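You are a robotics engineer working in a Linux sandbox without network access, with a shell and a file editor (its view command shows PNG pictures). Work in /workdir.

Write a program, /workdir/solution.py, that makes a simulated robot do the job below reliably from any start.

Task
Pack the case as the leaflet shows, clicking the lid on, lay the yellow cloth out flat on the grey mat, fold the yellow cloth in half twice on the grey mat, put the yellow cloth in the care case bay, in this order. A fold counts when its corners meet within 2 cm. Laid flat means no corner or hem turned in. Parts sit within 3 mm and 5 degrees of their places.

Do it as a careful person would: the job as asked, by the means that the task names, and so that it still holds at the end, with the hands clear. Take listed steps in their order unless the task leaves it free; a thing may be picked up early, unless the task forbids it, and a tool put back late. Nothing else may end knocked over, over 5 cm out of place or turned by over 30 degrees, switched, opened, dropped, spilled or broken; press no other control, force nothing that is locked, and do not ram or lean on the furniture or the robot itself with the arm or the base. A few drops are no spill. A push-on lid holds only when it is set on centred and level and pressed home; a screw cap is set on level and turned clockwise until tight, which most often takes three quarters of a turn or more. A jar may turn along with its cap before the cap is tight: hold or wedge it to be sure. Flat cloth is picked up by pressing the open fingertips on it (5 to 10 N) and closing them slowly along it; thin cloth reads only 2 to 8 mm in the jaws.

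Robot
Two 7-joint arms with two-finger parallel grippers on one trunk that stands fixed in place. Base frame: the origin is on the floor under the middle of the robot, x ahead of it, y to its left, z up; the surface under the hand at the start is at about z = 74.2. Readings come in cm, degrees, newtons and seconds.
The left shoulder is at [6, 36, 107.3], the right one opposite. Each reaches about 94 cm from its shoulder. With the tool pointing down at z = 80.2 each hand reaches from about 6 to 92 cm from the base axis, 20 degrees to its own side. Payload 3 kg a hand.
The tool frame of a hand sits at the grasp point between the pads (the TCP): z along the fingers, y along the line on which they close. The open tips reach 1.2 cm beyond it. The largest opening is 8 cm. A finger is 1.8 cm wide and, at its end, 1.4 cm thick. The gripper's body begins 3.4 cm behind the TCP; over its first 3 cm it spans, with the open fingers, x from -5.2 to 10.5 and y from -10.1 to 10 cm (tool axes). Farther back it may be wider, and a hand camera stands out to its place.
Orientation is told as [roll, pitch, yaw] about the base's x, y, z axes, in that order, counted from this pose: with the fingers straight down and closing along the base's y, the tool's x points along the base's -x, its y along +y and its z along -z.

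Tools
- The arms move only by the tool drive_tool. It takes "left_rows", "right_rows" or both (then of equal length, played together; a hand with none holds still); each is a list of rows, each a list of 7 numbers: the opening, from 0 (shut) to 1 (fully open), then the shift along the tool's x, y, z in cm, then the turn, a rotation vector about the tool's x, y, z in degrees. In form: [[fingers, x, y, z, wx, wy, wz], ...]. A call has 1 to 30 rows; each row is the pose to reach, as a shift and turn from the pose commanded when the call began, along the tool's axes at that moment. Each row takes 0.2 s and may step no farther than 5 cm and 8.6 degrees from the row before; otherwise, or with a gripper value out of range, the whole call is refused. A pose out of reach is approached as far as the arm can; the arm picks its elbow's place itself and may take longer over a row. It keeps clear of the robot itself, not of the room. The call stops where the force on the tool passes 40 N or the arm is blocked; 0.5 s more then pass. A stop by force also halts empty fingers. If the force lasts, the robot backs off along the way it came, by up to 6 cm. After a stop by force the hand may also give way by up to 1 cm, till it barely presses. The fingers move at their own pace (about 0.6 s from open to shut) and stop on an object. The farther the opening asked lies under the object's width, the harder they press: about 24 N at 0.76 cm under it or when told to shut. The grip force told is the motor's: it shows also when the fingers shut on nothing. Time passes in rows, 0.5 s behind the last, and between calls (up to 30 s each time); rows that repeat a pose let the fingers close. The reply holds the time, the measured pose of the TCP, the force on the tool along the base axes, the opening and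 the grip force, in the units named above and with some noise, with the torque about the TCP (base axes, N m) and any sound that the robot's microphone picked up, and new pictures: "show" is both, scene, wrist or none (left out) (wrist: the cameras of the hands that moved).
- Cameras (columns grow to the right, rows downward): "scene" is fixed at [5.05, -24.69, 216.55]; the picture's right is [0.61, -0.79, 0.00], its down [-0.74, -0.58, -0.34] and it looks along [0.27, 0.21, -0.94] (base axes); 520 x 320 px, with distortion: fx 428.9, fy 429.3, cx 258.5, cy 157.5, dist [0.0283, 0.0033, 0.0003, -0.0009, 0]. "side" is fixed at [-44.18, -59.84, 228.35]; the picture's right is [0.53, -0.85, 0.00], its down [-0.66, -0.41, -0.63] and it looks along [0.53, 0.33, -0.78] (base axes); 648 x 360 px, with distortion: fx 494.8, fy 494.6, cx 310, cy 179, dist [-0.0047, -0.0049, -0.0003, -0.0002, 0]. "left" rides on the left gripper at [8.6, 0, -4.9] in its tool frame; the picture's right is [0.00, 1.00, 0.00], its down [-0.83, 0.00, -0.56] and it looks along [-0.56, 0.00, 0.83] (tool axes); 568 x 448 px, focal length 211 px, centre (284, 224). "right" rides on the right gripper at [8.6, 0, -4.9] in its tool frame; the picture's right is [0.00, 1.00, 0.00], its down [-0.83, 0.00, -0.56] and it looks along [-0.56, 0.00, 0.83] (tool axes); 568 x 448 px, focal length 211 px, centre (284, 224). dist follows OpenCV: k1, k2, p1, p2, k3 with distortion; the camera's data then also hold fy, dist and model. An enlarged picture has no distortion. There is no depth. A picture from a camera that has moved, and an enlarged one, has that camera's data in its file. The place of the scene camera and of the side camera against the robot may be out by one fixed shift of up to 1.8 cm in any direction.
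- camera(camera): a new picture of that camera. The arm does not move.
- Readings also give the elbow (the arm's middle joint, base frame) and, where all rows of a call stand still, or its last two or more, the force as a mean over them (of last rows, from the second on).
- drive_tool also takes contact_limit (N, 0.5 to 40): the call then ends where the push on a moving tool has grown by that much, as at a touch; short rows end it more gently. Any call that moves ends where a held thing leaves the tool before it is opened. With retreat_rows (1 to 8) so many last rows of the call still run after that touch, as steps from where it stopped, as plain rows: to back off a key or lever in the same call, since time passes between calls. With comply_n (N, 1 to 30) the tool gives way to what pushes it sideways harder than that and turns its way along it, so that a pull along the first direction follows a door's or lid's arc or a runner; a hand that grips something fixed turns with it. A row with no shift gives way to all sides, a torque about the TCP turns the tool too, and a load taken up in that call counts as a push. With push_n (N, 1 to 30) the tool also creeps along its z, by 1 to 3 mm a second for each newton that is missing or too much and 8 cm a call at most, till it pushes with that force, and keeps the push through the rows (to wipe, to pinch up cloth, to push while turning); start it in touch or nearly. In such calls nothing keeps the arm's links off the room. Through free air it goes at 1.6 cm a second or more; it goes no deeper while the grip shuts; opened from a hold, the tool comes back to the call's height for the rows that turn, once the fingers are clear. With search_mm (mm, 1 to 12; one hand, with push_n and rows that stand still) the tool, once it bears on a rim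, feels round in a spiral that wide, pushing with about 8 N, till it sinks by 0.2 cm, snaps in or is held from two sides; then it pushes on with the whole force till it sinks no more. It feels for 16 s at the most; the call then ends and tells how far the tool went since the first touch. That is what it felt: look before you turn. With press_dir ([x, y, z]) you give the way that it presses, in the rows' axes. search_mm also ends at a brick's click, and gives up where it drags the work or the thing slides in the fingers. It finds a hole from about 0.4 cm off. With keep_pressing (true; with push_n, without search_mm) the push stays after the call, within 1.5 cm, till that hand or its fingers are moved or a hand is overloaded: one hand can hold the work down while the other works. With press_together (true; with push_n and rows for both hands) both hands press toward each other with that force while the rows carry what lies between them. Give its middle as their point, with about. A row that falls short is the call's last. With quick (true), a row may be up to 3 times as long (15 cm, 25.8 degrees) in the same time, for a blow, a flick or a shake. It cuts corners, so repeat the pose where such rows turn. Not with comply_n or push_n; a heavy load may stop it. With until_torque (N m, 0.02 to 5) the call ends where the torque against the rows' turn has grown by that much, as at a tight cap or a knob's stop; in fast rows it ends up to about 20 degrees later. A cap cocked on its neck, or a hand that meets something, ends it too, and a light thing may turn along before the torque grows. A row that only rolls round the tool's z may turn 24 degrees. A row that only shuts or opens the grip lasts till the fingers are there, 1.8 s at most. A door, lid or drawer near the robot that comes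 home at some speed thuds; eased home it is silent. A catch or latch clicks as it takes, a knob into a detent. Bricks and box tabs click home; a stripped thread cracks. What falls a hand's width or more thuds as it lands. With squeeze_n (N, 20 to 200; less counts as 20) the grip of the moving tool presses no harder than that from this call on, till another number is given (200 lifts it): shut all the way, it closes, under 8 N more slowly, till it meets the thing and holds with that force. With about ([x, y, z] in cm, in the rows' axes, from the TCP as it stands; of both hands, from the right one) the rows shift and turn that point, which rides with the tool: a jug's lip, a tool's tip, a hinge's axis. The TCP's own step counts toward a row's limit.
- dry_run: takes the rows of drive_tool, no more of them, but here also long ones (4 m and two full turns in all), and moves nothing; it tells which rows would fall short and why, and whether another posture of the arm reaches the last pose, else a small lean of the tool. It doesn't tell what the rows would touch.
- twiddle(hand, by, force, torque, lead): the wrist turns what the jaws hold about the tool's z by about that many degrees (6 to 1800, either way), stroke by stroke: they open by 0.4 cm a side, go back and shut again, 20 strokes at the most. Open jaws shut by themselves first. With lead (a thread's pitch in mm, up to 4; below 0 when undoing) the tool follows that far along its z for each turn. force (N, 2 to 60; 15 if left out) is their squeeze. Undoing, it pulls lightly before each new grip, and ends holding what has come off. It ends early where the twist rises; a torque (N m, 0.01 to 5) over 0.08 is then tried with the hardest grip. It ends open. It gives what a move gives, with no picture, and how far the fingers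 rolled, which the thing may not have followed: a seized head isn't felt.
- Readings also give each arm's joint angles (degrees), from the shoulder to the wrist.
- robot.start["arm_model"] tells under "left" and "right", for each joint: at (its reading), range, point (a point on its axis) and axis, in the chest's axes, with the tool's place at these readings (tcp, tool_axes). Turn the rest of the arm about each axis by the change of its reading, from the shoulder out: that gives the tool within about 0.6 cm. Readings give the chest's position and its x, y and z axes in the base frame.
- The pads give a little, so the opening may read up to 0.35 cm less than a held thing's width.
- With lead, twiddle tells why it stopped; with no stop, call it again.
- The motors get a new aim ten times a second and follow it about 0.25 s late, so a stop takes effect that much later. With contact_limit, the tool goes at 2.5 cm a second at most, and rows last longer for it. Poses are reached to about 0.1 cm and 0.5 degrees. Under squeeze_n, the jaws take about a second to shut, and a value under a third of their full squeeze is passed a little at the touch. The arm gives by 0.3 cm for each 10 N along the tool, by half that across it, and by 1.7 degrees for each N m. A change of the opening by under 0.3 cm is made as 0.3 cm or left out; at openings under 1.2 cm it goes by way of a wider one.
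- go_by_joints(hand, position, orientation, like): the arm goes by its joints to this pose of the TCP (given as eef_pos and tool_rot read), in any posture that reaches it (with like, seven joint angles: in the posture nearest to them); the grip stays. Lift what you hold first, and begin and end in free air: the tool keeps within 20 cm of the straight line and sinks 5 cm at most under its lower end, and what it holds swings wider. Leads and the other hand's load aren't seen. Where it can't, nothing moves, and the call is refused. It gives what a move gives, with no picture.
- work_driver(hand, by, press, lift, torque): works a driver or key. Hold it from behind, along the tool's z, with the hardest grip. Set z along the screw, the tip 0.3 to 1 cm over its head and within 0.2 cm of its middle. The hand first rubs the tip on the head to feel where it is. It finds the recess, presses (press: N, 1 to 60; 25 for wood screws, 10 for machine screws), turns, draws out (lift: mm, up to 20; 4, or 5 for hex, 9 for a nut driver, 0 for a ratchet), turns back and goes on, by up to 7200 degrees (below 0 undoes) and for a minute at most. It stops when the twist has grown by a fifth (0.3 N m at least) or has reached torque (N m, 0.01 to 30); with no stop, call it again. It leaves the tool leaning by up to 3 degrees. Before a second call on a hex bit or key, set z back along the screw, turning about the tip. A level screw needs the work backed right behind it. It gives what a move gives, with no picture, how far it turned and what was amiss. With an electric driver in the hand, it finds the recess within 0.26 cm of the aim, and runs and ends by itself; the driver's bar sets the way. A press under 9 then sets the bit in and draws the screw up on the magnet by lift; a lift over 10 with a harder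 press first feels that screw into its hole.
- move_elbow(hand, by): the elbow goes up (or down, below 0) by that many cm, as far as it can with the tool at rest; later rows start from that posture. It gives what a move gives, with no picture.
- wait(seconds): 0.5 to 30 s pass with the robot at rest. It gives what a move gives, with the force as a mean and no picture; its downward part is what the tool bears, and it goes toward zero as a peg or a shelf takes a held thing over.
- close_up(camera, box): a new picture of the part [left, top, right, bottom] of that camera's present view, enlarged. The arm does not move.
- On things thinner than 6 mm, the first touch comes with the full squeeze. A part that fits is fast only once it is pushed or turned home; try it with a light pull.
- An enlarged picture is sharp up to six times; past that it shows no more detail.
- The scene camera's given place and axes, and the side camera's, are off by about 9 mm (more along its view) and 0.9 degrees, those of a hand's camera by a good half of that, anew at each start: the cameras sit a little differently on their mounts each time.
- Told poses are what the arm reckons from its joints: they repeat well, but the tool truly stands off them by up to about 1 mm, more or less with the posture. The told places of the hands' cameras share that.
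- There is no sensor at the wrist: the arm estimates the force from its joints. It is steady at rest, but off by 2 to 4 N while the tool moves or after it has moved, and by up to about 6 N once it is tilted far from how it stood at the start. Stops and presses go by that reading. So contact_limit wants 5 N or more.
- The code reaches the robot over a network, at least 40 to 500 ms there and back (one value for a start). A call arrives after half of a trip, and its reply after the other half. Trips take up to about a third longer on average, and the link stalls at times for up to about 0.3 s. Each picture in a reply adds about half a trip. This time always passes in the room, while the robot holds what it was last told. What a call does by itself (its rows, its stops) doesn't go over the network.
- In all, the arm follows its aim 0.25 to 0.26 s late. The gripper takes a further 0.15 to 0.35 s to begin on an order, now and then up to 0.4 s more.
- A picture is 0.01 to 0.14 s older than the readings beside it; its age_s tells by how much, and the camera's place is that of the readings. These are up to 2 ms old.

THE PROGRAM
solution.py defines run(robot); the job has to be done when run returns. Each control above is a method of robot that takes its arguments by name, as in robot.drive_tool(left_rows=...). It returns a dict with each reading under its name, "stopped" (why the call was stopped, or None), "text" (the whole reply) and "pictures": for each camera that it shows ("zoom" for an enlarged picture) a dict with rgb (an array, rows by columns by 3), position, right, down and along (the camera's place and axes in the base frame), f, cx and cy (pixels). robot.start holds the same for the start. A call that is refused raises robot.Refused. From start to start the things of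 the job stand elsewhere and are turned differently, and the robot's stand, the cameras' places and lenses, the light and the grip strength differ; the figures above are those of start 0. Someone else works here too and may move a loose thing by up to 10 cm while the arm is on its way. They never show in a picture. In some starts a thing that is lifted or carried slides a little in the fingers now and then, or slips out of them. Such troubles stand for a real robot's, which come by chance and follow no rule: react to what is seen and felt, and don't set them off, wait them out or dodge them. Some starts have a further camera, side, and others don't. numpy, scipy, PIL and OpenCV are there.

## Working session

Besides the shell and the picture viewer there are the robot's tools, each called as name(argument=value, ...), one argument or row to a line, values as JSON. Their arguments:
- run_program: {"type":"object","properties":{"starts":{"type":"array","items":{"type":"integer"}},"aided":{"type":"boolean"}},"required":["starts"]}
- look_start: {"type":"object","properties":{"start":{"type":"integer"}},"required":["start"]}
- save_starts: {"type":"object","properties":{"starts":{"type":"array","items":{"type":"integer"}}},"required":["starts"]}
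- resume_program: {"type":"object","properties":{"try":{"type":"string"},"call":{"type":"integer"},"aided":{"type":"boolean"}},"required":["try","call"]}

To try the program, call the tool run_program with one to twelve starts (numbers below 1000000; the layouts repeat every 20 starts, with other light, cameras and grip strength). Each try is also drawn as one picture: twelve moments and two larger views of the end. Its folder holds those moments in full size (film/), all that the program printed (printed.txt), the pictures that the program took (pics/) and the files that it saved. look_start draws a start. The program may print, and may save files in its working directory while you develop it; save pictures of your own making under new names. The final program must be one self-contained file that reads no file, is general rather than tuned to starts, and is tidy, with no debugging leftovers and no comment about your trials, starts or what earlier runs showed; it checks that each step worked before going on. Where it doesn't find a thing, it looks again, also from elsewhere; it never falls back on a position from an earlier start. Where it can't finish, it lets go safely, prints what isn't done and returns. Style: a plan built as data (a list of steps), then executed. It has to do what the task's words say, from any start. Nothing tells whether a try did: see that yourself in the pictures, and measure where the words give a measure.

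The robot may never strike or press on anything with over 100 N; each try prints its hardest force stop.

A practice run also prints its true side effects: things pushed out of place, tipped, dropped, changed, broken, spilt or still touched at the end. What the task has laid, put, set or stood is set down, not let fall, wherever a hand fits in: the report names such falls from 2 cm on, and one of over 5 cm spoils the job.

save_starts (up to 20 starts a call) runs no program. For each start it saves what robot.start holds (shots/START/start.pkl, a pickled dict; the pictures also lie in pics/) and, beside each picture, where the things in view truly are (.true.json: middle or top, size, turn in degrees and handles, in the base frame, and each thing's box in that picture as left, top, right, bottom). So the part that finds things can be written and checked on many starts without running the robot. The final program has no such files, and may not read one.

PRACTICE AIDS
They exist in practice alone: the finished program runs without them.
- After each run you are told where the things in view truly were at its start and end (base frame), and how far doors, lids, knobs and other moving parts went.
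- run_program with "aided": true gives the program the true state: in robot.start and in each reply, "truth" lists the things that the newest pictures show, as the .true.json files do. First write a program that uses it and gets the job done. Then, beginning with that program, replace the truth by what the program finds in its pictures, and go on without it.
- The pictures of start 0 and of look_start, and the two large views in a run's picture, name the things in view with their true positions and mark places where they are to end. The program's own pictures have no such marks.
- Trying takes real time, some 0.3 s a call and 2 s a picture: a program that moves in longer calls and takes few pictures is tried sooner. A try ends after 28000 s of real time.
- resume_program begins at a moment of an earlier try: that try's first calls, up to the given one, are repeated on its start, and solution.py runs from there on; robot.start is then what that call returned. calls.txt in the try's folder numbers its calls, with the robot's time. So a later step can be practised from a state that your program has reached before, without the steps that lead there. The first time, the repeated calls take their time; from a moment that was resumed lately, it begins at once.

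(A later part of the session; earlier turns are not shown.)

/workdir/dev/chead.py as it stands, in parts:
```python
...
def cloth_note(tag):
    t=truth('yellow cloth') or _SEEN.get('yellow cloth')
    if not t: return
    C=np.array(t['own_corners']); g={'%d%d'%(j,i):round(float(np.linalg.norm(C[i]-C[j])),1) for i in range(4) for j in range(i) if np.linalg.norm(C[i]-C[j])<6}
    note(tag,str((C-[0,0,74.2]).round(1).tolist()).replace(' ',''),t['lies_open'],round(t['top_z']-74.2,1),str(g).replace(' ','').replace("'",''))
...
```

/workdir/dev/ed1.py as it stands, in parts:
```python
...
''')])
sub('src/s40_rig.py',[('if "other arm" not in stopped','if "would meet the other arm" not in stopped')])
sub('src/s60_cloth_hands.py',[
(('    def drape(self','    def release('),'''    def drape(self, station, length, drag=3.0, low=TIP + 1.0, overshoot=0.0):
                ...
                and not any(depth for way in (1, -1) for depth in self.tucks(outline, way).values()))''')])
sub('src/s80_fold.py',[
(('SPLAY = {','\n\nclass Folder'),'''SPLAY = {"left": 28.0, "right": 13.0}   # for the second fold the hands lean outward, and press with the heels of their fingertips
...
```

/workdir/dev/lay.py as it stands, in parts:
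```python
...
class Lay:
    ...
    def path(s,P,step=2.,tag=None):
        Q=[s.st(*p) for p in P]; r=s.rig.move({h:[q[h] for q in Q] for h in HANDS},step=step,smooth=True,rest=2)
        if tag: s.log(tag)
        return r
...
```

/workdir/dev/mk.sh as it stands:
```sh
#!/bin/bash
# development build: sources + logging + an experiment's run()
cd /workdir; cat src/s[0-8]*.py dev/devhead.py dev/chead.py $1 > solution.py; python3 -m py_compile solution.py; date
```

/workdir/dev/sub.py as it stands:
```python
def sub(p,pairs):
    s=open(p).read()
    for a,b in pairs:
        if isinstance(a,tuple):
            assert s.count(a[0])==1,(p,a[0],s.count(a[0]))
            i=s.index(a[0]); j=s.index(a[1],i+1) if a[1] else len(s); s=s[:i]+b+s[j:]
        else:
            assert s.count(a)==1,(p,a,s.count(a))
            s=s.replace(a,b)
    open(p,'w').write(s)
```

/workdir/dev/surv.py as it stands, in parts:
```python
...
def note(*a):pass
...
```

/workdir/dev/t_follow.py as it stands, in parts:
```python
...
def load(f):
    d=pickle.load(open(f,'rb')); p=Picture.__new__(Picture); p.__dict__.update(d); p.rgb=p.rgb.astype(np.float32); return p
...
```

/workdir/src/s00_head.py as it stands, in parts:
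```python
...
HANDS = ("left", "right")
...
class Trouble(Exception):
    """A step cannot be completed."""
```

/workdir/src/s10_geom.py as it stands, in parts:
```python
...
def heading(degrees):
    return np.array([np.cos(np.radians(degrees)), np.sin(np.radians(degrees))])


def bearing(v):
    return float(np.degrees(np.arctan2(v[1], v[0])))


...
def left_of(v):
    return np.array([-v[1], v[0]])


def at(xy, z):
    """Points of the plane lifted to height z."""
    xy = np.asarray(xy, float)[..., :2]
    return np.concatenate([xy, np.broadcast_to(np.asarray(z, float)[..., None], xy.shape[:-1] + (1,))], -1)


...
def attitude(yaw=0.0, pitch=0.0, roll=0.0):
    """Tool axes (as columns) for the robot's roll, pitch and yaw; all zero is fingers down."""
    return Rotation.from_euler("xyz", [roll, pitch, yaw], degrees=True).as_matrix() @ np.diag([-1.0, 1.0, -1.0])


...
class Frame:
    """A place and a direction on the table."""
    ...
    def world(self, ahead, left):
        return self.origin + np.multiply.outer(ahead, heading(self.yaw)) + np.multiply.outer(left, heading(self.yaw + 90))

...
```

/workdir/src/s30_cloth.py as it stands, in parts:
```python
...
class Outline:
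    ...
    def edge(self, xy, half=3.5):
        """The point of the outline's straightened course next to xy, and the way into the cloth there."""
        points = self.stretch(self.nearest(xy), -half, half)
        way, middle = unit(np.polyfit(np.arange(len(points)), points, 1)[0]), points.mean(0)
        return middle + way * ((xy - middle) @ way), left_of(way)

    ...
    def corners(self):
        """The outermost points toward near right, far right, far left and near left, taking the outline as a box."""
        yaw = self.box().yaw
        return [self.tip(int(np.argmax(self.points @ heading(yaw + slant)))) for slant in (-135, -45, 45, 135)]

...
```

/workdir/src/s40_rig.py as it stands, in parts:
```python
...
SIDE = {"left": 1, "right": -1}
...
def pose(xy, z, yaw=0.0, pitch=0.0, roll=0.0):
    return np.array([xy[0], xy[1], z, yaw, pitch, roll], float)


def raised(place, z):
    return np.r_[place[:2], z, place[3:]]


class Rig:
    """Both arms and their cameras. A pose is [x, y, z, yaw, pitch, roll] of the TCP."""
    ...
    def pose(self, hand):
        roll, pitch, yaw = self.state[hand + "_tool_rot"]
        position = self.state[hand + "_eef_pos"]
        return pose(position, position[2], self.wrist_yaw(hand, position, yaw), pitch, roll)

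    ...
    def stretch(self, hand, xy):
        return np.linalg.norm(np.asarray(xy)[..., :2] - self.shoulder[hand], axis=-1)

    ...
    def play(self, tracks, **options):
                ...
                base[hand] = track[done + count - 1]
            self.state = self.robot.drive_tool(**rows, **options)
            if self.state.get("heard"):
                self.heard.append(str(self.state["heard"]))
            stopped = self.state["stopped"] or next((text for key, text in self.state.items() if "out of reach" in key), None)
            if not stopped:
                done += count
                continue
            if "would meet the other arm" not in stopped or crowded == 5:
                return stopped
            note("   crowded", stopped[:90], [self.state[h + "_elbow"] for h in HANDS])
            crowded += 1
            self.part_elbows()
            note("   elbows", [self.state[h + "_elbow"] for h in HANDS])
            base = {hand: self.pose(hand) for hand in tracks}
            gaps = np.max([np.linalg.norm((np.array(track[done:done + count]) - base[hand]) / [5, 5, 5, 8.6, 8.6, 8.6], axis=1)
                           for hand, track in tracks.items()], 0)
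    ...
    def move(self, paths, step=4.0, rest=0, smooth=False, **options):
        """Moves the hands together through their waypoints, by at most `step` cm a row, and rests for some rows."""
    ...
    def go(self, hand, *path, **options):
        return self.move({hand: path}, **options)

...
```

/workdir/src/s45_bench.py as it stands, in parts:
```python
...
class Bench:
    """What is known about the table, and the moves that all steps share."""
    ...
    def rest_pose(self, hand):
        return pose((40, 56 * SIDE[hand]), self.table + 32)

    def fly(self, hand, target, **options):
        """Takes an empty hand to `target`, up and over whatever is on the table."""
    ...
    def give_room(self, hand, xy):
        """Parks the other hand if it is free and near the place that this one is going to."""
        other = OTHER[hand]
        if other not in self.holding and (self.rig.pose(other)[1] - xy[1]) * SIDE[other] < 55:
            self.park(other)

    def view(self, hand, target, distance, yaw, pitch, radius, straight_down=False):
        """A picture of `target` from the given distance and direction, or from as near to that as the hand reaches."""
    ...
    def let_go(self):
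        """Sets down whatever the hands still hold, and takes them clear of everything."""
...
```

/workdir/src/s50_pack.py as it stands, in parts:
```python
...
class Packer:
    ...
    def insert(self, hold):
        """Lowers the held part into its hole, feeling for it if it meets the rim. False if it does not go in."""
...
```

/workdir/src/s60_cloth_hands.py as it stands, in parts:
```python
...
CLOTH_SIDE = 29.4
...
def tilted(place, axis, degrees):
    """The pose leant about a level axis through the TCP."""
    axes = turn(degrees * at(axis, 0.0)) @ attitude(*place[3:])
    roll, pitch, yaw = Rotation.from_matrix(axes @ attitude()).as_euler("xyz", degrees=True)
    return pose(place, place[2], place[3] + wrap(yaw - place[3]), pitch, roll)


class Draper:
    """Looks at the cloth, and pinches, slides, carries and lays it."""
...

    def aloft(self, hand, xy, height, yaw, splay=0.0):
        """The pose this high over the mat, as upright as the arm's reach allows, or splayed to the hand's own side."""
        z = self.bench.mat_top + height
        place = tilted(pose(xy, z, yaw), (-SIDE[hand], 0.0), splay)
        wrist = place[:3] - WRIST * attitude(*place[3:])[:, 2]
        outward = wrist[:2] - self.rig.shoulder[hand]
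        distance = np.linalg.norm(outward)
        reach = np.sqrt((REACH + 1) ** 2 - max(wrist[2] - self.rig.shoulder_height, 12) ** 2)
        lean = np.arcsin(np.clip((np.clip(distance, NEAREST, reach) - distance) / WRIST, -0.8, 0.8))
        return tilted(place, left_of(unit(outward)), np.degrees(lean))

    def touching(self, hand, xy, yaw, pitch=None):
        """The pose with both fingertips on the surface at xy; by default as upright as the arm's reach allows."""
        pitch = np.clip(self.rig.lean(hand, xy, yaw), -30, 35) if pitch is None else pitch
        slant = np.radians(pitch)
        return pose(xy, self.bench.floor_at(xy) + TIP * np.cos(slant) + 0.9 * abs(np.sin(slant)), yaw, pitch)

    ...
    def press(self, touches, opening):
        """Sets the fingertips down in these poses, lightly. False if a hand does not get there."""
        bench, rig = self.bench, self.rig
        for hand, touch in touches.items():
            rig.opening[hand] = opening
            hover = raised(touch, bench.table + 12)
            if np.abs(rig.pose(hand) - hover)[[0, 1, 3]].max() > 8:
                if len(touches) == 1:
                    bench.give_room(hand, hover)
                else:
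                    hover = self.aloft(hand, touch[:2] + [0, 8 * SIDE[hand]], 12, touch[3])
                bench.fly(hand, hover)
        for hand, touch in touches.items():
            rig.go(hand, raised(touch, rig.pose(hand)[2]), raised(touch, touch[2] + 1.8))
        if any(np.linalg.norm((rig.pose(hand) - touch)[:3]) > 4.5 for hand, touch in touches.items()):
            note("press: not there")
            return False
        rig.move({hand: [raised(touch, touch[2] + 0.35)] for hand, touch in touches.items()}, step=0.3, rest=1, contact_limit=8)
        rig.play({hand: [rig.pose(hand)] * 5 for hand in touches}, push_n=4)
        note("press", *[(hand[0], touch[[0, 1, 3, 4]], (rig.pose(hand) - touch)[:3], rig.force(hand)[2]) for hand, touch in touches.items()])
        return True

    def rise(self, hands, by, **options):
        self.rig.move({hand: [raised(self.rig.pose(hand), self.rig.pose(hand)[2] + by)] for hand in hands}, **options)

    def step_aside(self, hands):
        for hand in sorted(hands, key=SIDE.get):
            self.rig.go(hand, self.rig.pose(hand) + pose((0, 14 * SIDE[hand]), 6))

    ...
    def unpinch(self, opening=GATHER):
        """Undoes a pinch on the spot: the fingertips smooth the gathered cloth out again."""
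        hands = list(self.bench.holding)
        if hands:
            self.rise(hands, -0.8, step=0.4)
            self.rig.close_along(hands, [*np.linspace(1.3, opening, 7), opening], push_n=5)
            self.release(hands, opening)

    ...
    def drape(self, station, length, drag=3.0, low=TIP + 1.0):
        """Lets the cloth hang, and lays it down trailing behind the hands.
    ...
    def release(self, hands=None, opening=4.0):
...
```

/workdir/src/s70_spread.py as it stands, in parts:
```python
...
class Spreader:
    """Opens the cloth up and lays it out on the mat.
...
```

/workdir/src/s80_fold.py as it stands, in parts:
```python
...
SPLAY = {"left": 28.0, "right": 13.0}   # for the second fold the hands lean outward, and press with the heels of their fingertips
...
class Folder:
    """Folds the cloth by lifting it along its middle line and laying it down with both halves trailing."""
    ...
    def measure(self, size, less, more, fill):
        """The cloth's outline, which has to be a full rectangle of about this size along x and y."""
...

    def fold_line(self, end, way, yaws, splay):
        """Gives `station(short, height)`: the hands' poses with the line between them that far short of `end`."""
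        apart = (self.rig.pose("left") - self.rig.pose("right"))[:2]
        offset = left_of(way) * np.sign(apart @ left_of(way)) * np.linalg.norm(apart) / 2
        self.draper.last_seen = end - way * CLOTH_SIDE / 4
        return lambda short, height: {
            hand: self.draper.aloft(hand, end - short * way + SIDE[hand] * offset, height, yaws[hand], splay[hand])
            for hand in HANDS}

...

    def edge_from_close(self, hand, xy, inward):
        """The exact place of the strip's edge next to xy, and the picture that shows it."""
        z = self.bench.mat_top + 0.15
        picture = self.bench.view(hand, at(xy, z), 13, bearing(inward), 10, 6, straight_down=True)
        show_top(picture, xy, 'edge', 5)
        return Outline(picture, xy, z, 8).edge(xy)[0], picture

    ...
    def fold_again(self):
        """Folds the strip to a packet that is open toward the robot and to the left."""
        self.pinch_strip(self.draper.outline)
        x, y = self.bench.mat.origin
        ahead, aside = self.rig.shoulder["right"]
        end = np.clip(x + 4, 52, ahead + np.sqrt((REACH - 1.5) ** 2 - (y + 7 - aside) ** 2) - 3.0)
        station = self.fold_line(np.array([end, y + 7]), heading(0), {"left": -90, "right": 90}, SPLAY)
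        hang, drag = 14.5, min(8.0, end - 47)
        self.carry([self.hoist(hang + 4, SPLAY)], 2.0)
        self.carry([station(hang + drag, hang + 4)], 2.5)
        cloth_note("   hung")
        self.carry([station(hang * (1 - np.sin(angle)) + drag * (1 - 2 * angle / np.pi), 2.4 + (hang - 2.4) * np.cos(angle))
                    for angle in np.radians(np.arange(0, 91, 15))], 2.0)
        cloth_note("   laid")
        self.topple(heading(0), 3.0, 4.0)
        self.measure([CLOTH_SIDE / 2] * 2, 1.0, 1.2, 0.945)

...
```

```bash
cd /workdir && cat dev/chead.py; cat src/s30_cloth.py; cat dev/mock.py
```

```text
import glob
def restore(robot):
    """dev: a Bench as it was after packing, for resumed runs"""
    bench=Bench(robot); rig=bench.rig
    t=robot.camera(camera='scene')['truth']; T={x['name']:x for x in t}
    key=np.array(T['yellow cloth']['centre'][:2]); m=np.array((T['grey mat'].get('top') or T['grey mat']['centre'])[:2])
    best=None
    for f in glob.glob('/workdir/runs/[01]*/bench.pkl'):
        d=pickle.load(open(f,'rb')); run=f.split('/')[-2]
        if TRY and run!=TRY: continue
        e=np.linalg.norm(d['mat']['origin']-m)
        if best is None or e<best[0]: best=(e,d,run)
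    d=best[1]; bench.table=d['table']; bench.mat=Frame(**d['mat']); bench.case=Frame(**d['case']); rig.mount=d['mount']; rig.grey=d['grey']
    bench.packed=list(PARTS); bench.feet={p:bench.seat(p) for p in PARTS}
    for h in HANDS: rig.opening[h]=0. if rig.state[h+'_grasp_force']>5 else rig.width(h)
    bench.holding={h for h in HANDS if rig.opening[h]==0 and rig.width(h)>.08}
    note('restored',best[2],bench.mat); return bench
def cloth_truth(tag=None):
    t=truth('yellow cloth') or _SEEN.get('yellow cloth')
    if not t: return np.full((4,3),np.nan)
    if tag: note(tag,np.array(t['own_corners']).tolist(),'open',t['lies_open'],'top',t['top_z'])
    return np.array(t['own_corners'])
_SHOTS=[]
def _flush():
    n=len(_SHOTS); cols=4; S=320; M=np.zeros((-(-n//cols)*S,cols*S,3),np.uint8)
    for k,(im,tag) in enumerate(_SHOTS):
        im=cv2.resize(im,(S,S),interpolation=cv2.INTER_AREA); cv2.putText(im,'%d %s'%(k,tag),(3,14),0,0.5,(0,255,255),1); M[k//cols*S:k//cols*S+S,k%cols*S:k%cols*S+S]=im
    cv2.imwrite('shots.png',M[:,:,::-1])
def show_top(picture,centre,tag,half=21,z=74.3,marks=()):
    g=Grid(centre,half,320/2/half); im=np.ascontiguousarray(np.clip(np.nan_to_num(g.view(picture,z)),0,255).astype(np.uint8)[::-1,::-1])
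    def px(xy): return tuple(int(round(v)) for v in (g.size-1-g.cells(xy))[::-1])
    for k,c in enumerate(cloth_truth()):
        if np.isfinite(c).all():
            u=px(picture.on_plane(picture.pixels(c),z)); cv2.circle(im,u,3,(255,0,0),1); cv2.putText(im,str(k),(u[0]+4,u[1]),0,0.4,(255,0,0),1)
    for m in marks: cv2.drawMarker(im,px(m),(0,0,255),cv2.MARKER_CROSS,8,1)
    _SHOTS.append((im,tag)); _flush()
def snap(tag,target=None,r=20,cam='scene'):
    """dev: enlarged view of a fixed camera"""
    rig=_RIG[0]; robot=rig.robot
    if cam not in _CAM: _CAM[cam]=robot.camera(camera=cam)['pictures'][cam]
    p=_CAM[cam]; target=np.array(target if target is not None else (truth('yellow cloth') or _SEEN['yellow cloth'])['centre'],float)
    d=target-np.array(p['position']); z=d@p['along']; u=np.array([p['cx']+p['f']*(d@p['right'])/z,p['cy']+p['f']*(d@p['down'])/z]); k=r*p['f']/z
    H,W=p['rgb'].shape[:2]; u=np.clip(u,k,np.array([W,H])-k)
    o=robot.close_up(camera=cam,box=[int(u[0]-k),int(u[1]-k),int(u[0]+k),int(u[1]+k)])
    _SHOTS.append((np.ascontiguousarray(o['pictures']['zoom']['rgb']),tag)); _flush()
_CAM={}
def hand_snap(hand,tag,target=None,r=None):
    rig=_RIG[0]
    if target is None: im=rig.robot.camera(camera=hand)['pictures'][hand]['rgb']; im=im[:,60:-60]
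    else:
        im=np.clip(np.nan_to_num(_look(rig,hand,target,r).rgb),0,255).astype(np.uint8); w=(im.shape[1]-im.shape[0])//2; im=im[:,w:im.shape[1]-w] if w>0 else im
    _SHOTS.append((np.ascontiguousarray(im),tag)); _flush()
TRY=None
Picture.hide_=Picture.hide
def raw_snap(hand,*a,**k):
    Picture.hide=lambda *a:None
    try: _hs(hand,*a,**k)
    finally: Picture.hide=Picture.hide_
_hs=hand_snap; hand_snap=raw_snap
def variant():
    import os
    f='/workdir/dev/variant'; k=int(open(f).read()) if os.path.exists(f) else 0
    open(f,'w').write(str(k+1)); return k
def lean_place(dr,h,xy,z,yaw,tilt=None):
    p=dr.place(h,xy,z,yaw)
    return p if tilt is None else tilted(pose(xy,z,yaw),np.array(tilt,float))
def touch2(dr,P,extra=0.):
    rig=dr.rig; T=dr.bench.mat_top; top=T+12
    lift={h:TIP*np.cos(np.radians(np.hypot(*P[h][4:])))+.9*abs(np.sin(np.radians(np.hypot(*P[h][4:]))))*.6 for h in P}
    r=through(rig,{h:raised(rig.pose(h),max(top,rig.pose(h)[2])) for h in P},{h:raised(P[h],top) for h in P},{h:raised(P[h],T+lift[h]+2) for h in P},{h:raised(P[h],T+lift[h]+.45+extra) for h in P},step=4,rest=1)
    rig.play({h:[rig.pose(h)]*5 for h in P},push_n=4); return r,{h:(round(float(rig.pose(h)[2]-T-lift[h]),2),round(rig.force(h)[2])) for h in P}
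def pinch2(dr,spots,opening=5.,push=8,rate=1.5,lift=1.0,tag='',shift=None):
    """spots: hand -> (xy, yaw[, tilt]); both at once"""
    bench,rig=dr.bench,dr.rig; T=bench.mat_top
    for h in spots: rig.opening[h]=opening
    P={h:lean_place(dr,h,m[0],T+TIP,*m[1:]) for h,m in spots.items()}
    r,z=touch2(dr,P)
    if tag:
        for h in P: hand_snap(h,h+' touch',rig.pose(h)[:3]-[0,0,1],4.5)
    O=[*np.linspace(opening,0,2+int(rate*opening)),0,0,0,0]
    for h in P: rig.opening[h]=0
    def row(h,o):
        s=np.zeros(3) if not shift else at(shift[h],0.)@attitude(*rig.pose(h)[3:])*(1-o/opening)
        return [float(o)/8,*s.tolist(),0.,0.,0.]
    rig.state=rig.robot.drive_tool(**{h+'_rows':[row(h,o) for o in O] for h in P},push_n=push); w=[rig.width(h) for h in P]; st=rig.state['stopped']
    rig.play({h:[rig.pose(h)]*2 for h in P})
    rig.move({h:[raised(rig.pose(h),rig.pose(h)[2]+lift)] for h in P},step=1,rest=2)
    note('pinch2',tag,r,z,st,w,'->',[rig.width(h) for h in P]); return all(rig.width(h)>.09 for h in P)
def shifted(dr,base,d,z,keep=False):
    return {h:(np.r_[p[:2]+d,z,p[3:]] if keep else dr.place(h,p[:2]+d,z,p[3])) for h,p in base.items()}
def nudge(dr,h,xy,yaw,d,opening=5.,tilt=None,push=5,tag=''):
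    rig=dr.rig; T=dr.bench.mat_top; rig.opening[h]=opening
    r,z=touch2(dr,{h:lean_place(dr,h,xy,T+TIP,yaw,tilt)})
    p=rig.pose(h); r=rig.go(h,np.r_[p[:2]+d,p[2:]],step=.5,rest=1,push_n=push)
    rig.go(h,raised(rig.pose(h),T+6),step=2.,rest=1); note('nudge',z,r); return gaps('nudged '+tag)
def cloth_note(tag):
    t=truth('yellow cloth') or _SEEN.get('yellow cloth')
    if not t: return
    C=np.array(t['own_corners']); g={'%d%d'%(j,i):round(float(np.linalg.norm(C[i]-C[j])),1) for i in range(4) for j in range(i) if np.linalg.norm(C[i]-C[j])<6}
    note(tag,str((C-[0,0,74.2]).round(1).tolist()).replace(' ',''),t['lies_open'],round(t['top_z']-74.2,1),str(g).replace(' ','').replace("'",''))
def true_corner(xy):
    C=cloth_truth(); d=np.linalg.norm(C[:,:2]-xy,axis=1); return 'true %d %.1f'%(np.argmin(d),d.min()) if np.isfinite(d).all() else ''
def shown(picture,outline):
    ext=np.abs(outline.points-outline.centre).max()
    show_top(picture,outline.centre,'%d'%_RIG[0].state['clock'],11 if ext<11.5 else 21 if ext<19 else 26,marks=[t.xy for t in outline.tips()])
def dims(outline,tag):
    c=outline.corners(); P=list(zip(c,c[1:]+c[:1]))
    note(tag,'size',outline.size(),'area',outline.area,'sides',np.array([np.linalg.norm(a.xy-b.xy) for a,b in P]),'flaw',np.array([t.flaw for t in c]),'bend',np.array([outline.bend(a,b) for a,b in P]),np.array([t.xy for t in c]).round(1).tolist()); cloth_note(tag)

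def dev_gathered(dr,touches,opening):
    if opening>6:
        for h in HANDS: hand_snap(h,h+' gathered',dr.rig.pose(h)[:3]-[0,0,.6],5)
def dev_packet(f):
    f.draper.step_aside(HANDS); o=f.draper.survey(13); c=o.corners()[3].xy+[2,-2]
    p=f.bench.view('left',at(c,f.bench.mat_top),13,-45,10,7,straight_down=True); note('OPEN CORNER'); show_top(p,c,'corner',6,74.5)
# ---------------------------------------------------------------- the cloth as pictures show it

def yellowness(tones):
    """From 0 to 1: how far a colour lies from the table's, the mat's and the case's toward the cloth's."""
    return np.clip((-tones[..., 2] - 0.30) / 0.3, 0, 1) * (tones[..., 1] > 0.05) * (tones[..., 1] < 0.36)


def cloth_places(pictures, centre, z):
    """Places at height z, half a cm apart, of the largest patch that is yellow in all these pictures."""
    grid = Grid(centre, 50, 2)
    votes = np.array([grid.view(p, z, yellowness(p.tones()).astype(np.float32)) for p in pictures])
    yellow = (np.nan_to_num(votes, nan=1).min(0) > 0.5) & np.isfinite(votes).any(0)
    labels, count = ndimage.label(ndimage.binary_opening(yellow))
    if not count:
        return np.zeros((0, 2))
    return grid.places()[labels == 1 + np.argmax(np.bincount(labels.ravel())[1:])]


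@dataclass
class Tip:
    """A point of the cloth's outline: the way into the cloth, the angle there, and how crooked its two sides are."""
    xy: np.ndarray
    inward: np.ndarray
    angle: float
    crooked: float

    @property
    def flaw(self):
        """Under 1 for what looks like a corner of the cloth lying open."""
        return max(abs(self.angle - 89) / 13, self.crooked / 0.3)


class Outline:
    """The cloth's outline at height z, as places 0.2 cm apart, counterclockwise."""
    STEP = 0.2

    def __init__(self, picture, centre, z, half=30.0):
        self.grid = Grid(centre, half, 10)
        yellow = self.grid.view(picture, z, yellowness(picture.tones()).astype(np.float32))
        labels, count = ndimage.label(ndimage.binary_opening(np.nan_to_num(yellow) > 0.5, iterations=2))
        if (labels > 0).sum() < 30 * self.grid.density ** 2:
            raise Trouble("the cloth is not in the picture")
        self.mask = ndimage.binary_fill_holes(labels == 1 + np.argmax(np.bincount(labels.ravel())[1:]))
        self.area = self.mask.sum() / self.grid.density ** 2
        self.centre = self.grid.places(ndimage.center_of_mass(self.mask))
        unseen = np.isnan(yellow)
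        unseen[[0, -1]] = unseen[:, [0, -1]] = True
        self.whole = not (ndimage.binary_dilation(self.mask, iterations=4) & unseen).any()
        contour = max(cv2.findContours(self.mask.astype(np.uint8), cv2.RETR_EXTERNAL, cv2.CHAIN_APPROX_NONE)[0], key=len)
        points = ndimage.gaussian_filter1d(self.grid.places(contour[:, 0, ::-1]), 1.5, axis=0, mode="wrap")
        if np.sum(points[:, 0] * np.roll(points[:, 1], -1) - points[:, 1] * np.roll(points[:, 0], -1)) < 0:
            points = points[::-1]
        run = np.r_[0, np.cumsum(np.linalg.norm(points - np.roll(points, -1, 0), axis=1))]
        marks = np.arange(0, run[-1], self.STEP)
        self.points = np.stack([np.interp(marks, run[:-1], column, period=run[-1]) for column in points.T], 1)

    def stretch(self, index, start, end):
        """The outline from `start` to `end` cm beyond this point."""
        return self.points[(index + np.arange(round(start / self.STEP), round(end / self.STEP) + 1)) % len(self.points)]

    def nearest(self, xy):
        return int(np.argmin(np.linalg.norm(self.points - xy, axis=1)))

    def tip(self, index, side=4.0):
        sides = [self.stretch(index, -side, -0.8)[::-1], self.stretch(index, 0.8, side)]
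        ways = [unit(np.polyfit(np.arange(len(points)), points, 1)[0]) for points in sides]
        crooked = max(np.ptp(points @ left_of(way)) for points, way in zip(sides, ways))
        angle = (bearing(ways[0]) - bearing(ways[1])) % 360
        return Tip(self.points[index], heading(bearing(ways[1]) + angle / 2), angle, crooked)

    def edge(self, xy, half=3.5):
        """The point of the outline's straightened course next to xy, and the way into the cloth there."""
        points = self.stretch(self.nearest(xy), -half, half)
        way, middle = unit(np.polyfit(np.arange(len(points)), points, 1)[0]), points.mean(0)
        return middle + way * ((xy - middle) @ way), left_of(way)

    def box(self):
        """The middle and the direction of the smallest rectangle around the outline."""
        middle, _, yaw = cv2.minAreaRect(self.points.astype(np.float32))
        return Frame(np.array(middle), wrap(yaw, 90.0))

    def size(self):
        """The sides of that rectangle, along x and along y."""
        return np.ptp(self.box().local(self.points), axis=0)

    def apex(self, signs, guess=None):
        """Where two hems would meet, and by how much the outline falls short of that.

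        `signs` gives the quadrant in which they point. They run along the axes of the frame `guess` and end near its origin.
        """
        guess = guess or Frame(self.box().world(*signs * (self.size() / 2 - 0.4)), self.box().yaw)
        local = guess.local(self.points) * signs
        hems = [local[(np.abs(local[:, 1 - axis] + 6) < 2.5) & (local[:, axis] > -3.5), axis] for axis in (0, 1)]
        offsets = np.array([np.median(hem) if len(hem) else 3.0 for hem in hems])
        return guess.world(*offsets * signs), (offsets.sum() - local.sum(1).max()) / np.sqrt(2)

    def corners(self):
        """The outermost points toward near right, far right, far left and near left, taking the outline as a box."""
        yaw = self.box().yaw
        return [self.tip(int(np.argmax(self.points @ heading(yaw + slant)))) for slant in (-135, -45, 45, 135)]

    def bend(self, first, second):
        """How far the outline strays from the straight line on its way from one tip to the next."""
        start = self.nearest(first.xy)
        points = self.stretch(start, 0, (self.nearest(second.xy) - start) % len(self.points) * self.STEP)
        return float(np.abs((points - first.xy) @ left_of(unit(second.xy - first.xy))).max())

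    def tips(self):
        """The points where the outline turns sharply."""
        reach = round(2.0 / self.STEP)
        before, after = self.points - np.roll(self.points, reach, 0), np.roll(self.points, -reach, 0) - self.points
        turning = np.degrees(np.arctan2(before[:, 0] * after[:, 1] - before[:, 1] * after[:, 0], (before * after).sum(1)))
        sharp = (turning > 35) & (turning == ndimage.maximum_filter1d(turning, 2 * reach + 1, mode="wrap"))
        return [self.tip(index) for index in np.flatnonzero(sharp)]


def bared_width(picture, hem, inward, z):
    """How much of the lower layer shows beside the upper one's hem, a faint line; None if there is no such line."""
    step = 0.025
    along, into = np.arange(-4.0, 4.0, step), np.arange(-0.6, 2.6, step)
    points = at(hem + along[:, None, None] * left_of(inward) + into[:, None] * inward, z)
    yellow = np.nan_to_num(picture.colours(points, yellowness(picture.tones()).astype(np.float32)))
    depth = into - into[0] - ndimage.gaussian_filter1d((1 - yellow).sum(1) * step, 4)[:, None]
    bright = np.log(np.nan_to_num(picture.colours(points)[..., :2].sum(-1), nan=200) + 1)
    sharp, soft = (ndimage.gaussian_filter(bright, (5, width), order=(0, 1)) for width in (0.9, 2.5))
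    line = np.clip((sharp - soft) / (np.median(np.abs(sharp - soft)) + 1e-6), -3, 8) * (depth > 0.2)
    score, total = np.zeros(len(into)), np.zeros(len(into))
    for row, depths in zip(line[::8], depth[::8]):
        options = np.stack([np.roll(score, shift) - abs(shift) for shift in (-1, 0, 1)])
        score, total = options.max(0) + row, total[(np.arange(len(into)) + 1 - options.argmax(0)) % len(into)] + depths
    rows = len(line[::8])
    note("      line", score.max() / rows, total[np.argmax(score)] / rows)
    return total[np.argmax(score)] / rows if score.max() > 2.8 * rows else None

import os,sys,glob; os.makedirs('/tmp/mock',exist_ok=True); os.chdir('/tmp/mock')
exec(open('/workdir/solution.py').read())
Rig.look=_look
class R:
    class Refused(Exception): pass
    def __init__(s,M):
        s.M=np.array(M,float); s.P={h:(np.array([40,56*SIDE[h],106.]),attitude()) for h in HANDS}; s.w=dict.fromkeys(HANDS,8.); s.t=0; s.poly=None; s.trace=[]
        s.start=s.st(); s.start['chest position']=[0,0,107.3]
    def st(s):
        d={'stopped':None,'text':'','clock':s.t,'truth':[]}
        for h,(p,a) in s.P.items():
            d[h+'_eef_pos']=p.tolist(); d[h+'_tool_rot']=Rotation.from_matrix(a@attitude()).as_euler('xyz',degrees=True).tolist()
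            d[h+'_width']=max(s.w[h],.4); d[h+'_contact_force']=[0,0,5]; d[h+'_joint angles']=[0]*7
        return d
    def drive_tool(s,**k):
        for h in HANDS:
            if h+'_rows' in k:
                p,a=s.P[h]; last=np.zeros(7); assert 0<len(k[h+'_rows'])<=30
                for r in map(np.array,k[h+'_rows']):
                    assert 0<=r[0]<=1 and np.linalg.norm(r[1:4]-last[1:4])<=5 and (Rotation.from_rotvec(r[4:],degrees=True)*Rotation.from_rotvec(last[4:],degrees=True).inv()).magnitude()<np.radians(8.6),(r,last); last=r
                s.P[h]=(p+a@r[1:4],a@turn(r[4:])); s.w[h]=r[0]*8; n=len(k[h+'_rows'])
        s.t+=.2*n+.7; s.trace.append(s.st())
        if V: print('%.0f'%s.t,*[(h[0],_RIG[0].pose.__func__(type('o',(),{'state':s.st(),'wrist_yaw':_RIG[0].wrist_yaw})(),h).round(0).tolist(),round(float(s.w[h]),1)) for h in HANDS if h+'_rows' in k])
        return s.st()
    def pic(s,h,box):
        p,a=s.P[h]; z=568/(box[2]-box[0]); A=a@CAMERA_AXES
        d=dict(f=211*z,cx=(284-box[0])*z,cy=(224-box[1])*z,position=p+a@CAMERA_PLACE,right=A[:,0],down=A[:,1],along=A[:,2],rgb=np.full((448,568,3),120,np.uint8))
        uv=Picture(d).pixels(at(s.poly,74.35)); cv2.fillPoly(d['rgb'],[(uv*16).astype(np.int32)],(200,165,50),cv2.LINE_AA,4); return d
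    def camera(s,camera): return {'pictures':{camera:s.pic(camera,[0,0,568,448])}}
    def close_up(s,camera,box): return {'pictures':{'zoom':s.pic(camera,box)}}
def rect(c,a,b): return c+np.array([[-a,-b],[a,-b],[a,b],[-a,b]])/2
V=0
for M in eval(sys.argv[1]):
    r=R(M); b=Bench(r); b.table=74.; b.mat=Frame(r.M,0.); b.case=Frame(r.M+[-3,-32.5],0.); b.packed=list(PARTS); b.feet={p:b.seat(p) for p in PARTS}
    for h in HANDS: b.rig.mount[h]=np.full(6,1e-6)
    dr=Draper(b); sp=Spreader(dr); f=Folder(dr); dr.last_seen=r.M
    c=np.maximum(sp.middle,[0,-7.5]); r.poly=c+np.array([[-14,-13],[14,-13],[14,13],[10,12],[-14,3]])
    print(M,sp.finish(),[(round(h.flaw,1),h.way,round(h.askew),sp.can_take(h)) for h in sp.hems(dr.outline)])
    V='l' in sys.argv[2]; h=sp.hems(dr.outline)[0]; print(sp.lay_again(h)); sp.put_down(); V=0
    r.poly=rect(sp.middle,29.4,29.4); print(sp.finish())
    r.poly=np.r_[r.poly[:3],[r.poly[3]+[2.5,0],r.poly[3]-[0,2.5]]]; print(sp.finish()); h=sp.hems(dr.outline)[1]; V='f' in sys.argv[2]; print(sp.lay_again(h)); V=0; sp.put_down()
    r.poly=rect(sp.middle,29.4,29.4); dr.survey(); r.poly=rect(r.M+[0,4],29.8,15); f.fold_once()
    _t=f.topple
    def top(way,*a):
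        _t(way,*a); r.poly=rect(np.array([np.clip(M[0]+4,53,63)-4.5,M[1]+8.5]) if way[0]>.9 else b.case.world(-3.9,0.),15.2,15.1)
    f.topple=top; V='2' in sys.argv[2]; f.fold_again(); V='s' in sys.argv[2]; f.stow(); V=0; b.let_go(); print('ok',r.t)
```

```bash
cd /workdir && cp -r src dev/src_bak4 && cat > dev/ed2.py <<'EOF'
import sys; sys.path.insert(0,'/workdir/dev')
from sub import sub
sub('src/s40_rig.py',[('or crowded == 5:','or crowded == 3:')])
sub('src/s60_cloth_hands.py',[
(('    def aloft(self, hand, xy, height, yaw, splay=0.0):','        wrist = place[:3]'),
'''    def aloft(self, hand, xy, height, yaw, splay=0.0, back=0.0):
        """The pose this high over the mat: splayed to the hand's own side, leant back, and leant as the arm's reach needs."""
        place = tilted(pose(xy, self.bench.mat_top + height, yaw), (-SIDE[hand], 0.0), splay)
        place = tilted(place, (0.0, -1.0), back)
'''),
(('        for hand, touch in touches.items():\n            rig.opening[hand] = opening','        rig.move({hand: [raised(touch, touch[2] + 0.35)]'),
'''        for hand, touch in touches.items():
            rig.opening[hand] = opening
            hover = raised(touch, bench.table + 12)
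            if np.abs(rig.pose(hand) - hover)[[0, 1, 3]].max() > 8:
                if len(touches) == 1:
                    bench.give_room(hand, hover)
                else:
                    back = np.degrees(np.arcsin(max(attitude(*touch[3:])[0, 2], 0)))
                    hover = self.aloft(hand, touch[:2] + [0, 8 * SIDE[hand]], 12, touch[3], back=back)
                bench.fly(hand, hover)
        for hand, touch in touches.items():
            above = rig.pose(hand)[2] if len(touches) == 1 else bench.table + 7
            stopped = rig.go(hand, raised(touch, above), raised(touch, touch[2] + 1.8))
            if np.linalg.norm((rig.pose(hand) - touch)[:3]) > (2.6 if stopped and "other arm" in stopped else 4.5):
                note("press: not there")
                return False
'''),
])
sub('src/s80_fold.py',[
(('    def fold_line(self, end, way, yaws, splay):','    def edge_from_close'),
'''    def fold_line(self, end, way, bearings):
        """Gives `station(short, height)`: the hands' poses with the line between them that far short of `end`.

        `bearings` holds each hand's yaw, splay and lean back.
        """
        apart = (self.rig.pose("left") - self.rig.pose("right"))[:2]
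        offset = left_of(way) * np.sign(apart @ left_of(way)) * np.linalg.norm(apart) / 2
        self.draper.last_seen = end - way * CLOTH_SIDE / 4
        return lambda short, height: {
            hand: self.draper.aloft(hand, end - short * way + SIDE[hand] * offset, height, *bearings[hand]) for hand in HANDS}

    def fold_once(self):
        """Folds the flat cloth to a strip that runs along x, open to the left.

        The left hand takes the near hem, and leans back from under the right arm as far as that stretches over it.
        """
        draper, outline = self.draper, self.draper.outline
        near_right, far_right, far_left, near_left = (corner.xy for corner in outline.corners())
        (near, ahead), (far, behind) = (outline.edge(ends / 2) for ends in (near_right + near_left, far_right + far_left))
        back = np.clip(1.2 * (self.rig.stretch("right", far) - 57), 0, 28)
        if not draper.pinch({"left": draper.touching("left", near + 1.3 * ahead, bearing(ahead), -back if back else None),
                             "right": draper.touching("right", far + 1.3 * behind, bearing(-behind))}):
            draper.unpinch()
            raise Trouble("the cloth could not be pinched")
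        station = self.fold_line(self.bench.mat.world(0.0, -2.5), heading(-90), {"left": (0, 0, back), "right": (0, 0, 0)})
        if not (draper.carry(station(CLOTH_SIDE / 3, 10.0)) and draper.drape(station, CLOTH_SIDE / 2)):
            raise Trouble("the cloth slipped out of the fingers")
        cloth_note("   laid")
        draper.release()
        draper.step_aside(HANDS)
        self.measure([CLOTH_SIDE, CLOTH_SIDE / 2], 0.8, 1.5, 0.9)

'''),
('heading(0), {"left": -90, "right": 90}, SPLAY)','heading(0), {hand: (-90 * SIDE[hand], SPLAY[hand]) for hand in HANDS})'),
])
EOF
python3 dev/ed2.py && sed -i 's/def fold_line(self, end, way, bearings)/def fold_line(self, end, way, stances)/; s/`bearings` holds/`stances` holds/; s/\*bearings\[hand\]/*stances[hand]/' src/s80_fold.py
cat > dev/g4.py <<'EOF'
class Fake(Outline):
    def __init__(s,c):
        k=np.array([[-1,-1],[1,-1],[1,1],[-1,1],[-1,-1]])*14.7+c
        s.points=np.concatenate([np.linspace(a,b,147,endpoint=False) for a,b in zip(k,k[1:])]); s.centre=c
def run(robot):
    bench=Bench(robot); rig=bench.rig; T={x['name']:x for x in robot.start['truth']}
    m=np.array((T['grey mat'].get('top') or T['grey mat']['centre'])[:2]); bench.table=74.; bench.mat=Frame(m,0.); note('mat',m)
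    Rig.look=lambda *a,**k:None
    dr=Draper(bench); fo=Folder(dr); sp=Spreader(dr); dr.holds=lambda:True
    def pinch(t):
        ok=dr.press(t,5.); bench.holding|=set(HANDS); dr.rise(t,.8); return ok
    dr.pinch=pinch; fo.measure=lambda *a:None
    _c=dr.carry
    def carry(*s,**k):
        r=_c(*s,**k); note('   at',[(rig.pose(h)-s[-1][h])[:3].round(1).tolist() for h in HANDS],[rig.state[h+'_elbow'] for h in HANDS]); return r
    dr.carry=carry
    rig.move({"left": [bench.rest_pose("left")], "right": [pose((55, -24), bench.table + 34, 0, 25)]}, rest=1)
    for d in ((0,0),(2.5,0.5)):
        c=sp.middle+d; dr.outline=Fake(c)
        bench.view('right',at(c,74),43,0,18,26,True)
        for hand, way in (("right", -1), ("right", 1), ("left", 1), ("left", -1)):
            bench.view(hand, at(c+14.7*np.array([way,SIDE[hand]]), 74.3), 24, -90 * SIDE[hand], 0, 10)
        note('FOLD',d)
        try: fo.fold_once()
        except Trouble as e: note('TROUBLE',e)
        note('END')
    bench.let_go()
EOF
dev/mk.sh dev/g4.py; python3 - <<'EOF'
import glob,json
for s in range(20):
    for f in glob.glob('/workdir/shots/%d/pics/*scene*.true.json'%s)+glob.glob('/workdir/shots/%d/*scene*.true.json'%s):
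        d=json.load(open(f)); d=d if isinstance(d,list) else d.get('things',d)
        for t in d:
            if t['name']=='grey mat': print(s,t.get('top') or t.get('centre'))
        break
EOF
```

```text
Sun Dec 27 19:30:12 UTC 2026
0 [51.0, -3.5, 74.2]
1 [56.0, -8.5, 74.2]
2 [51.0, -8.5, 74.2]
3 [61.0, 1.5, 74.2]
4 [51.0, -13.5, 74.2]
5 [61.0, -3.5, 74.2]
6 [56.0, 1.5, 74.2]
7 [51.0, -8.5, 74.2]
8 [46.0, -13.5, 74.2]
9 [51.0, -8.5, 74.2]
10 [56.0, 1.5, 74.2]
11 [46.0, -18.5, 74.2]
12 [56.0, -18.5, 74.2]
13 [51.0, -8.5, 74.2]
14 [61.0, -3.5, 74.2]
15 [56.0, -8.5, 74.2]
16 [61.0, -3.5, 74.2]
17 [61.0, -18.5, 74.2]
18 [66.0, -3.5, 74.2]
19 [56.0, -8.5, 74.2]
```

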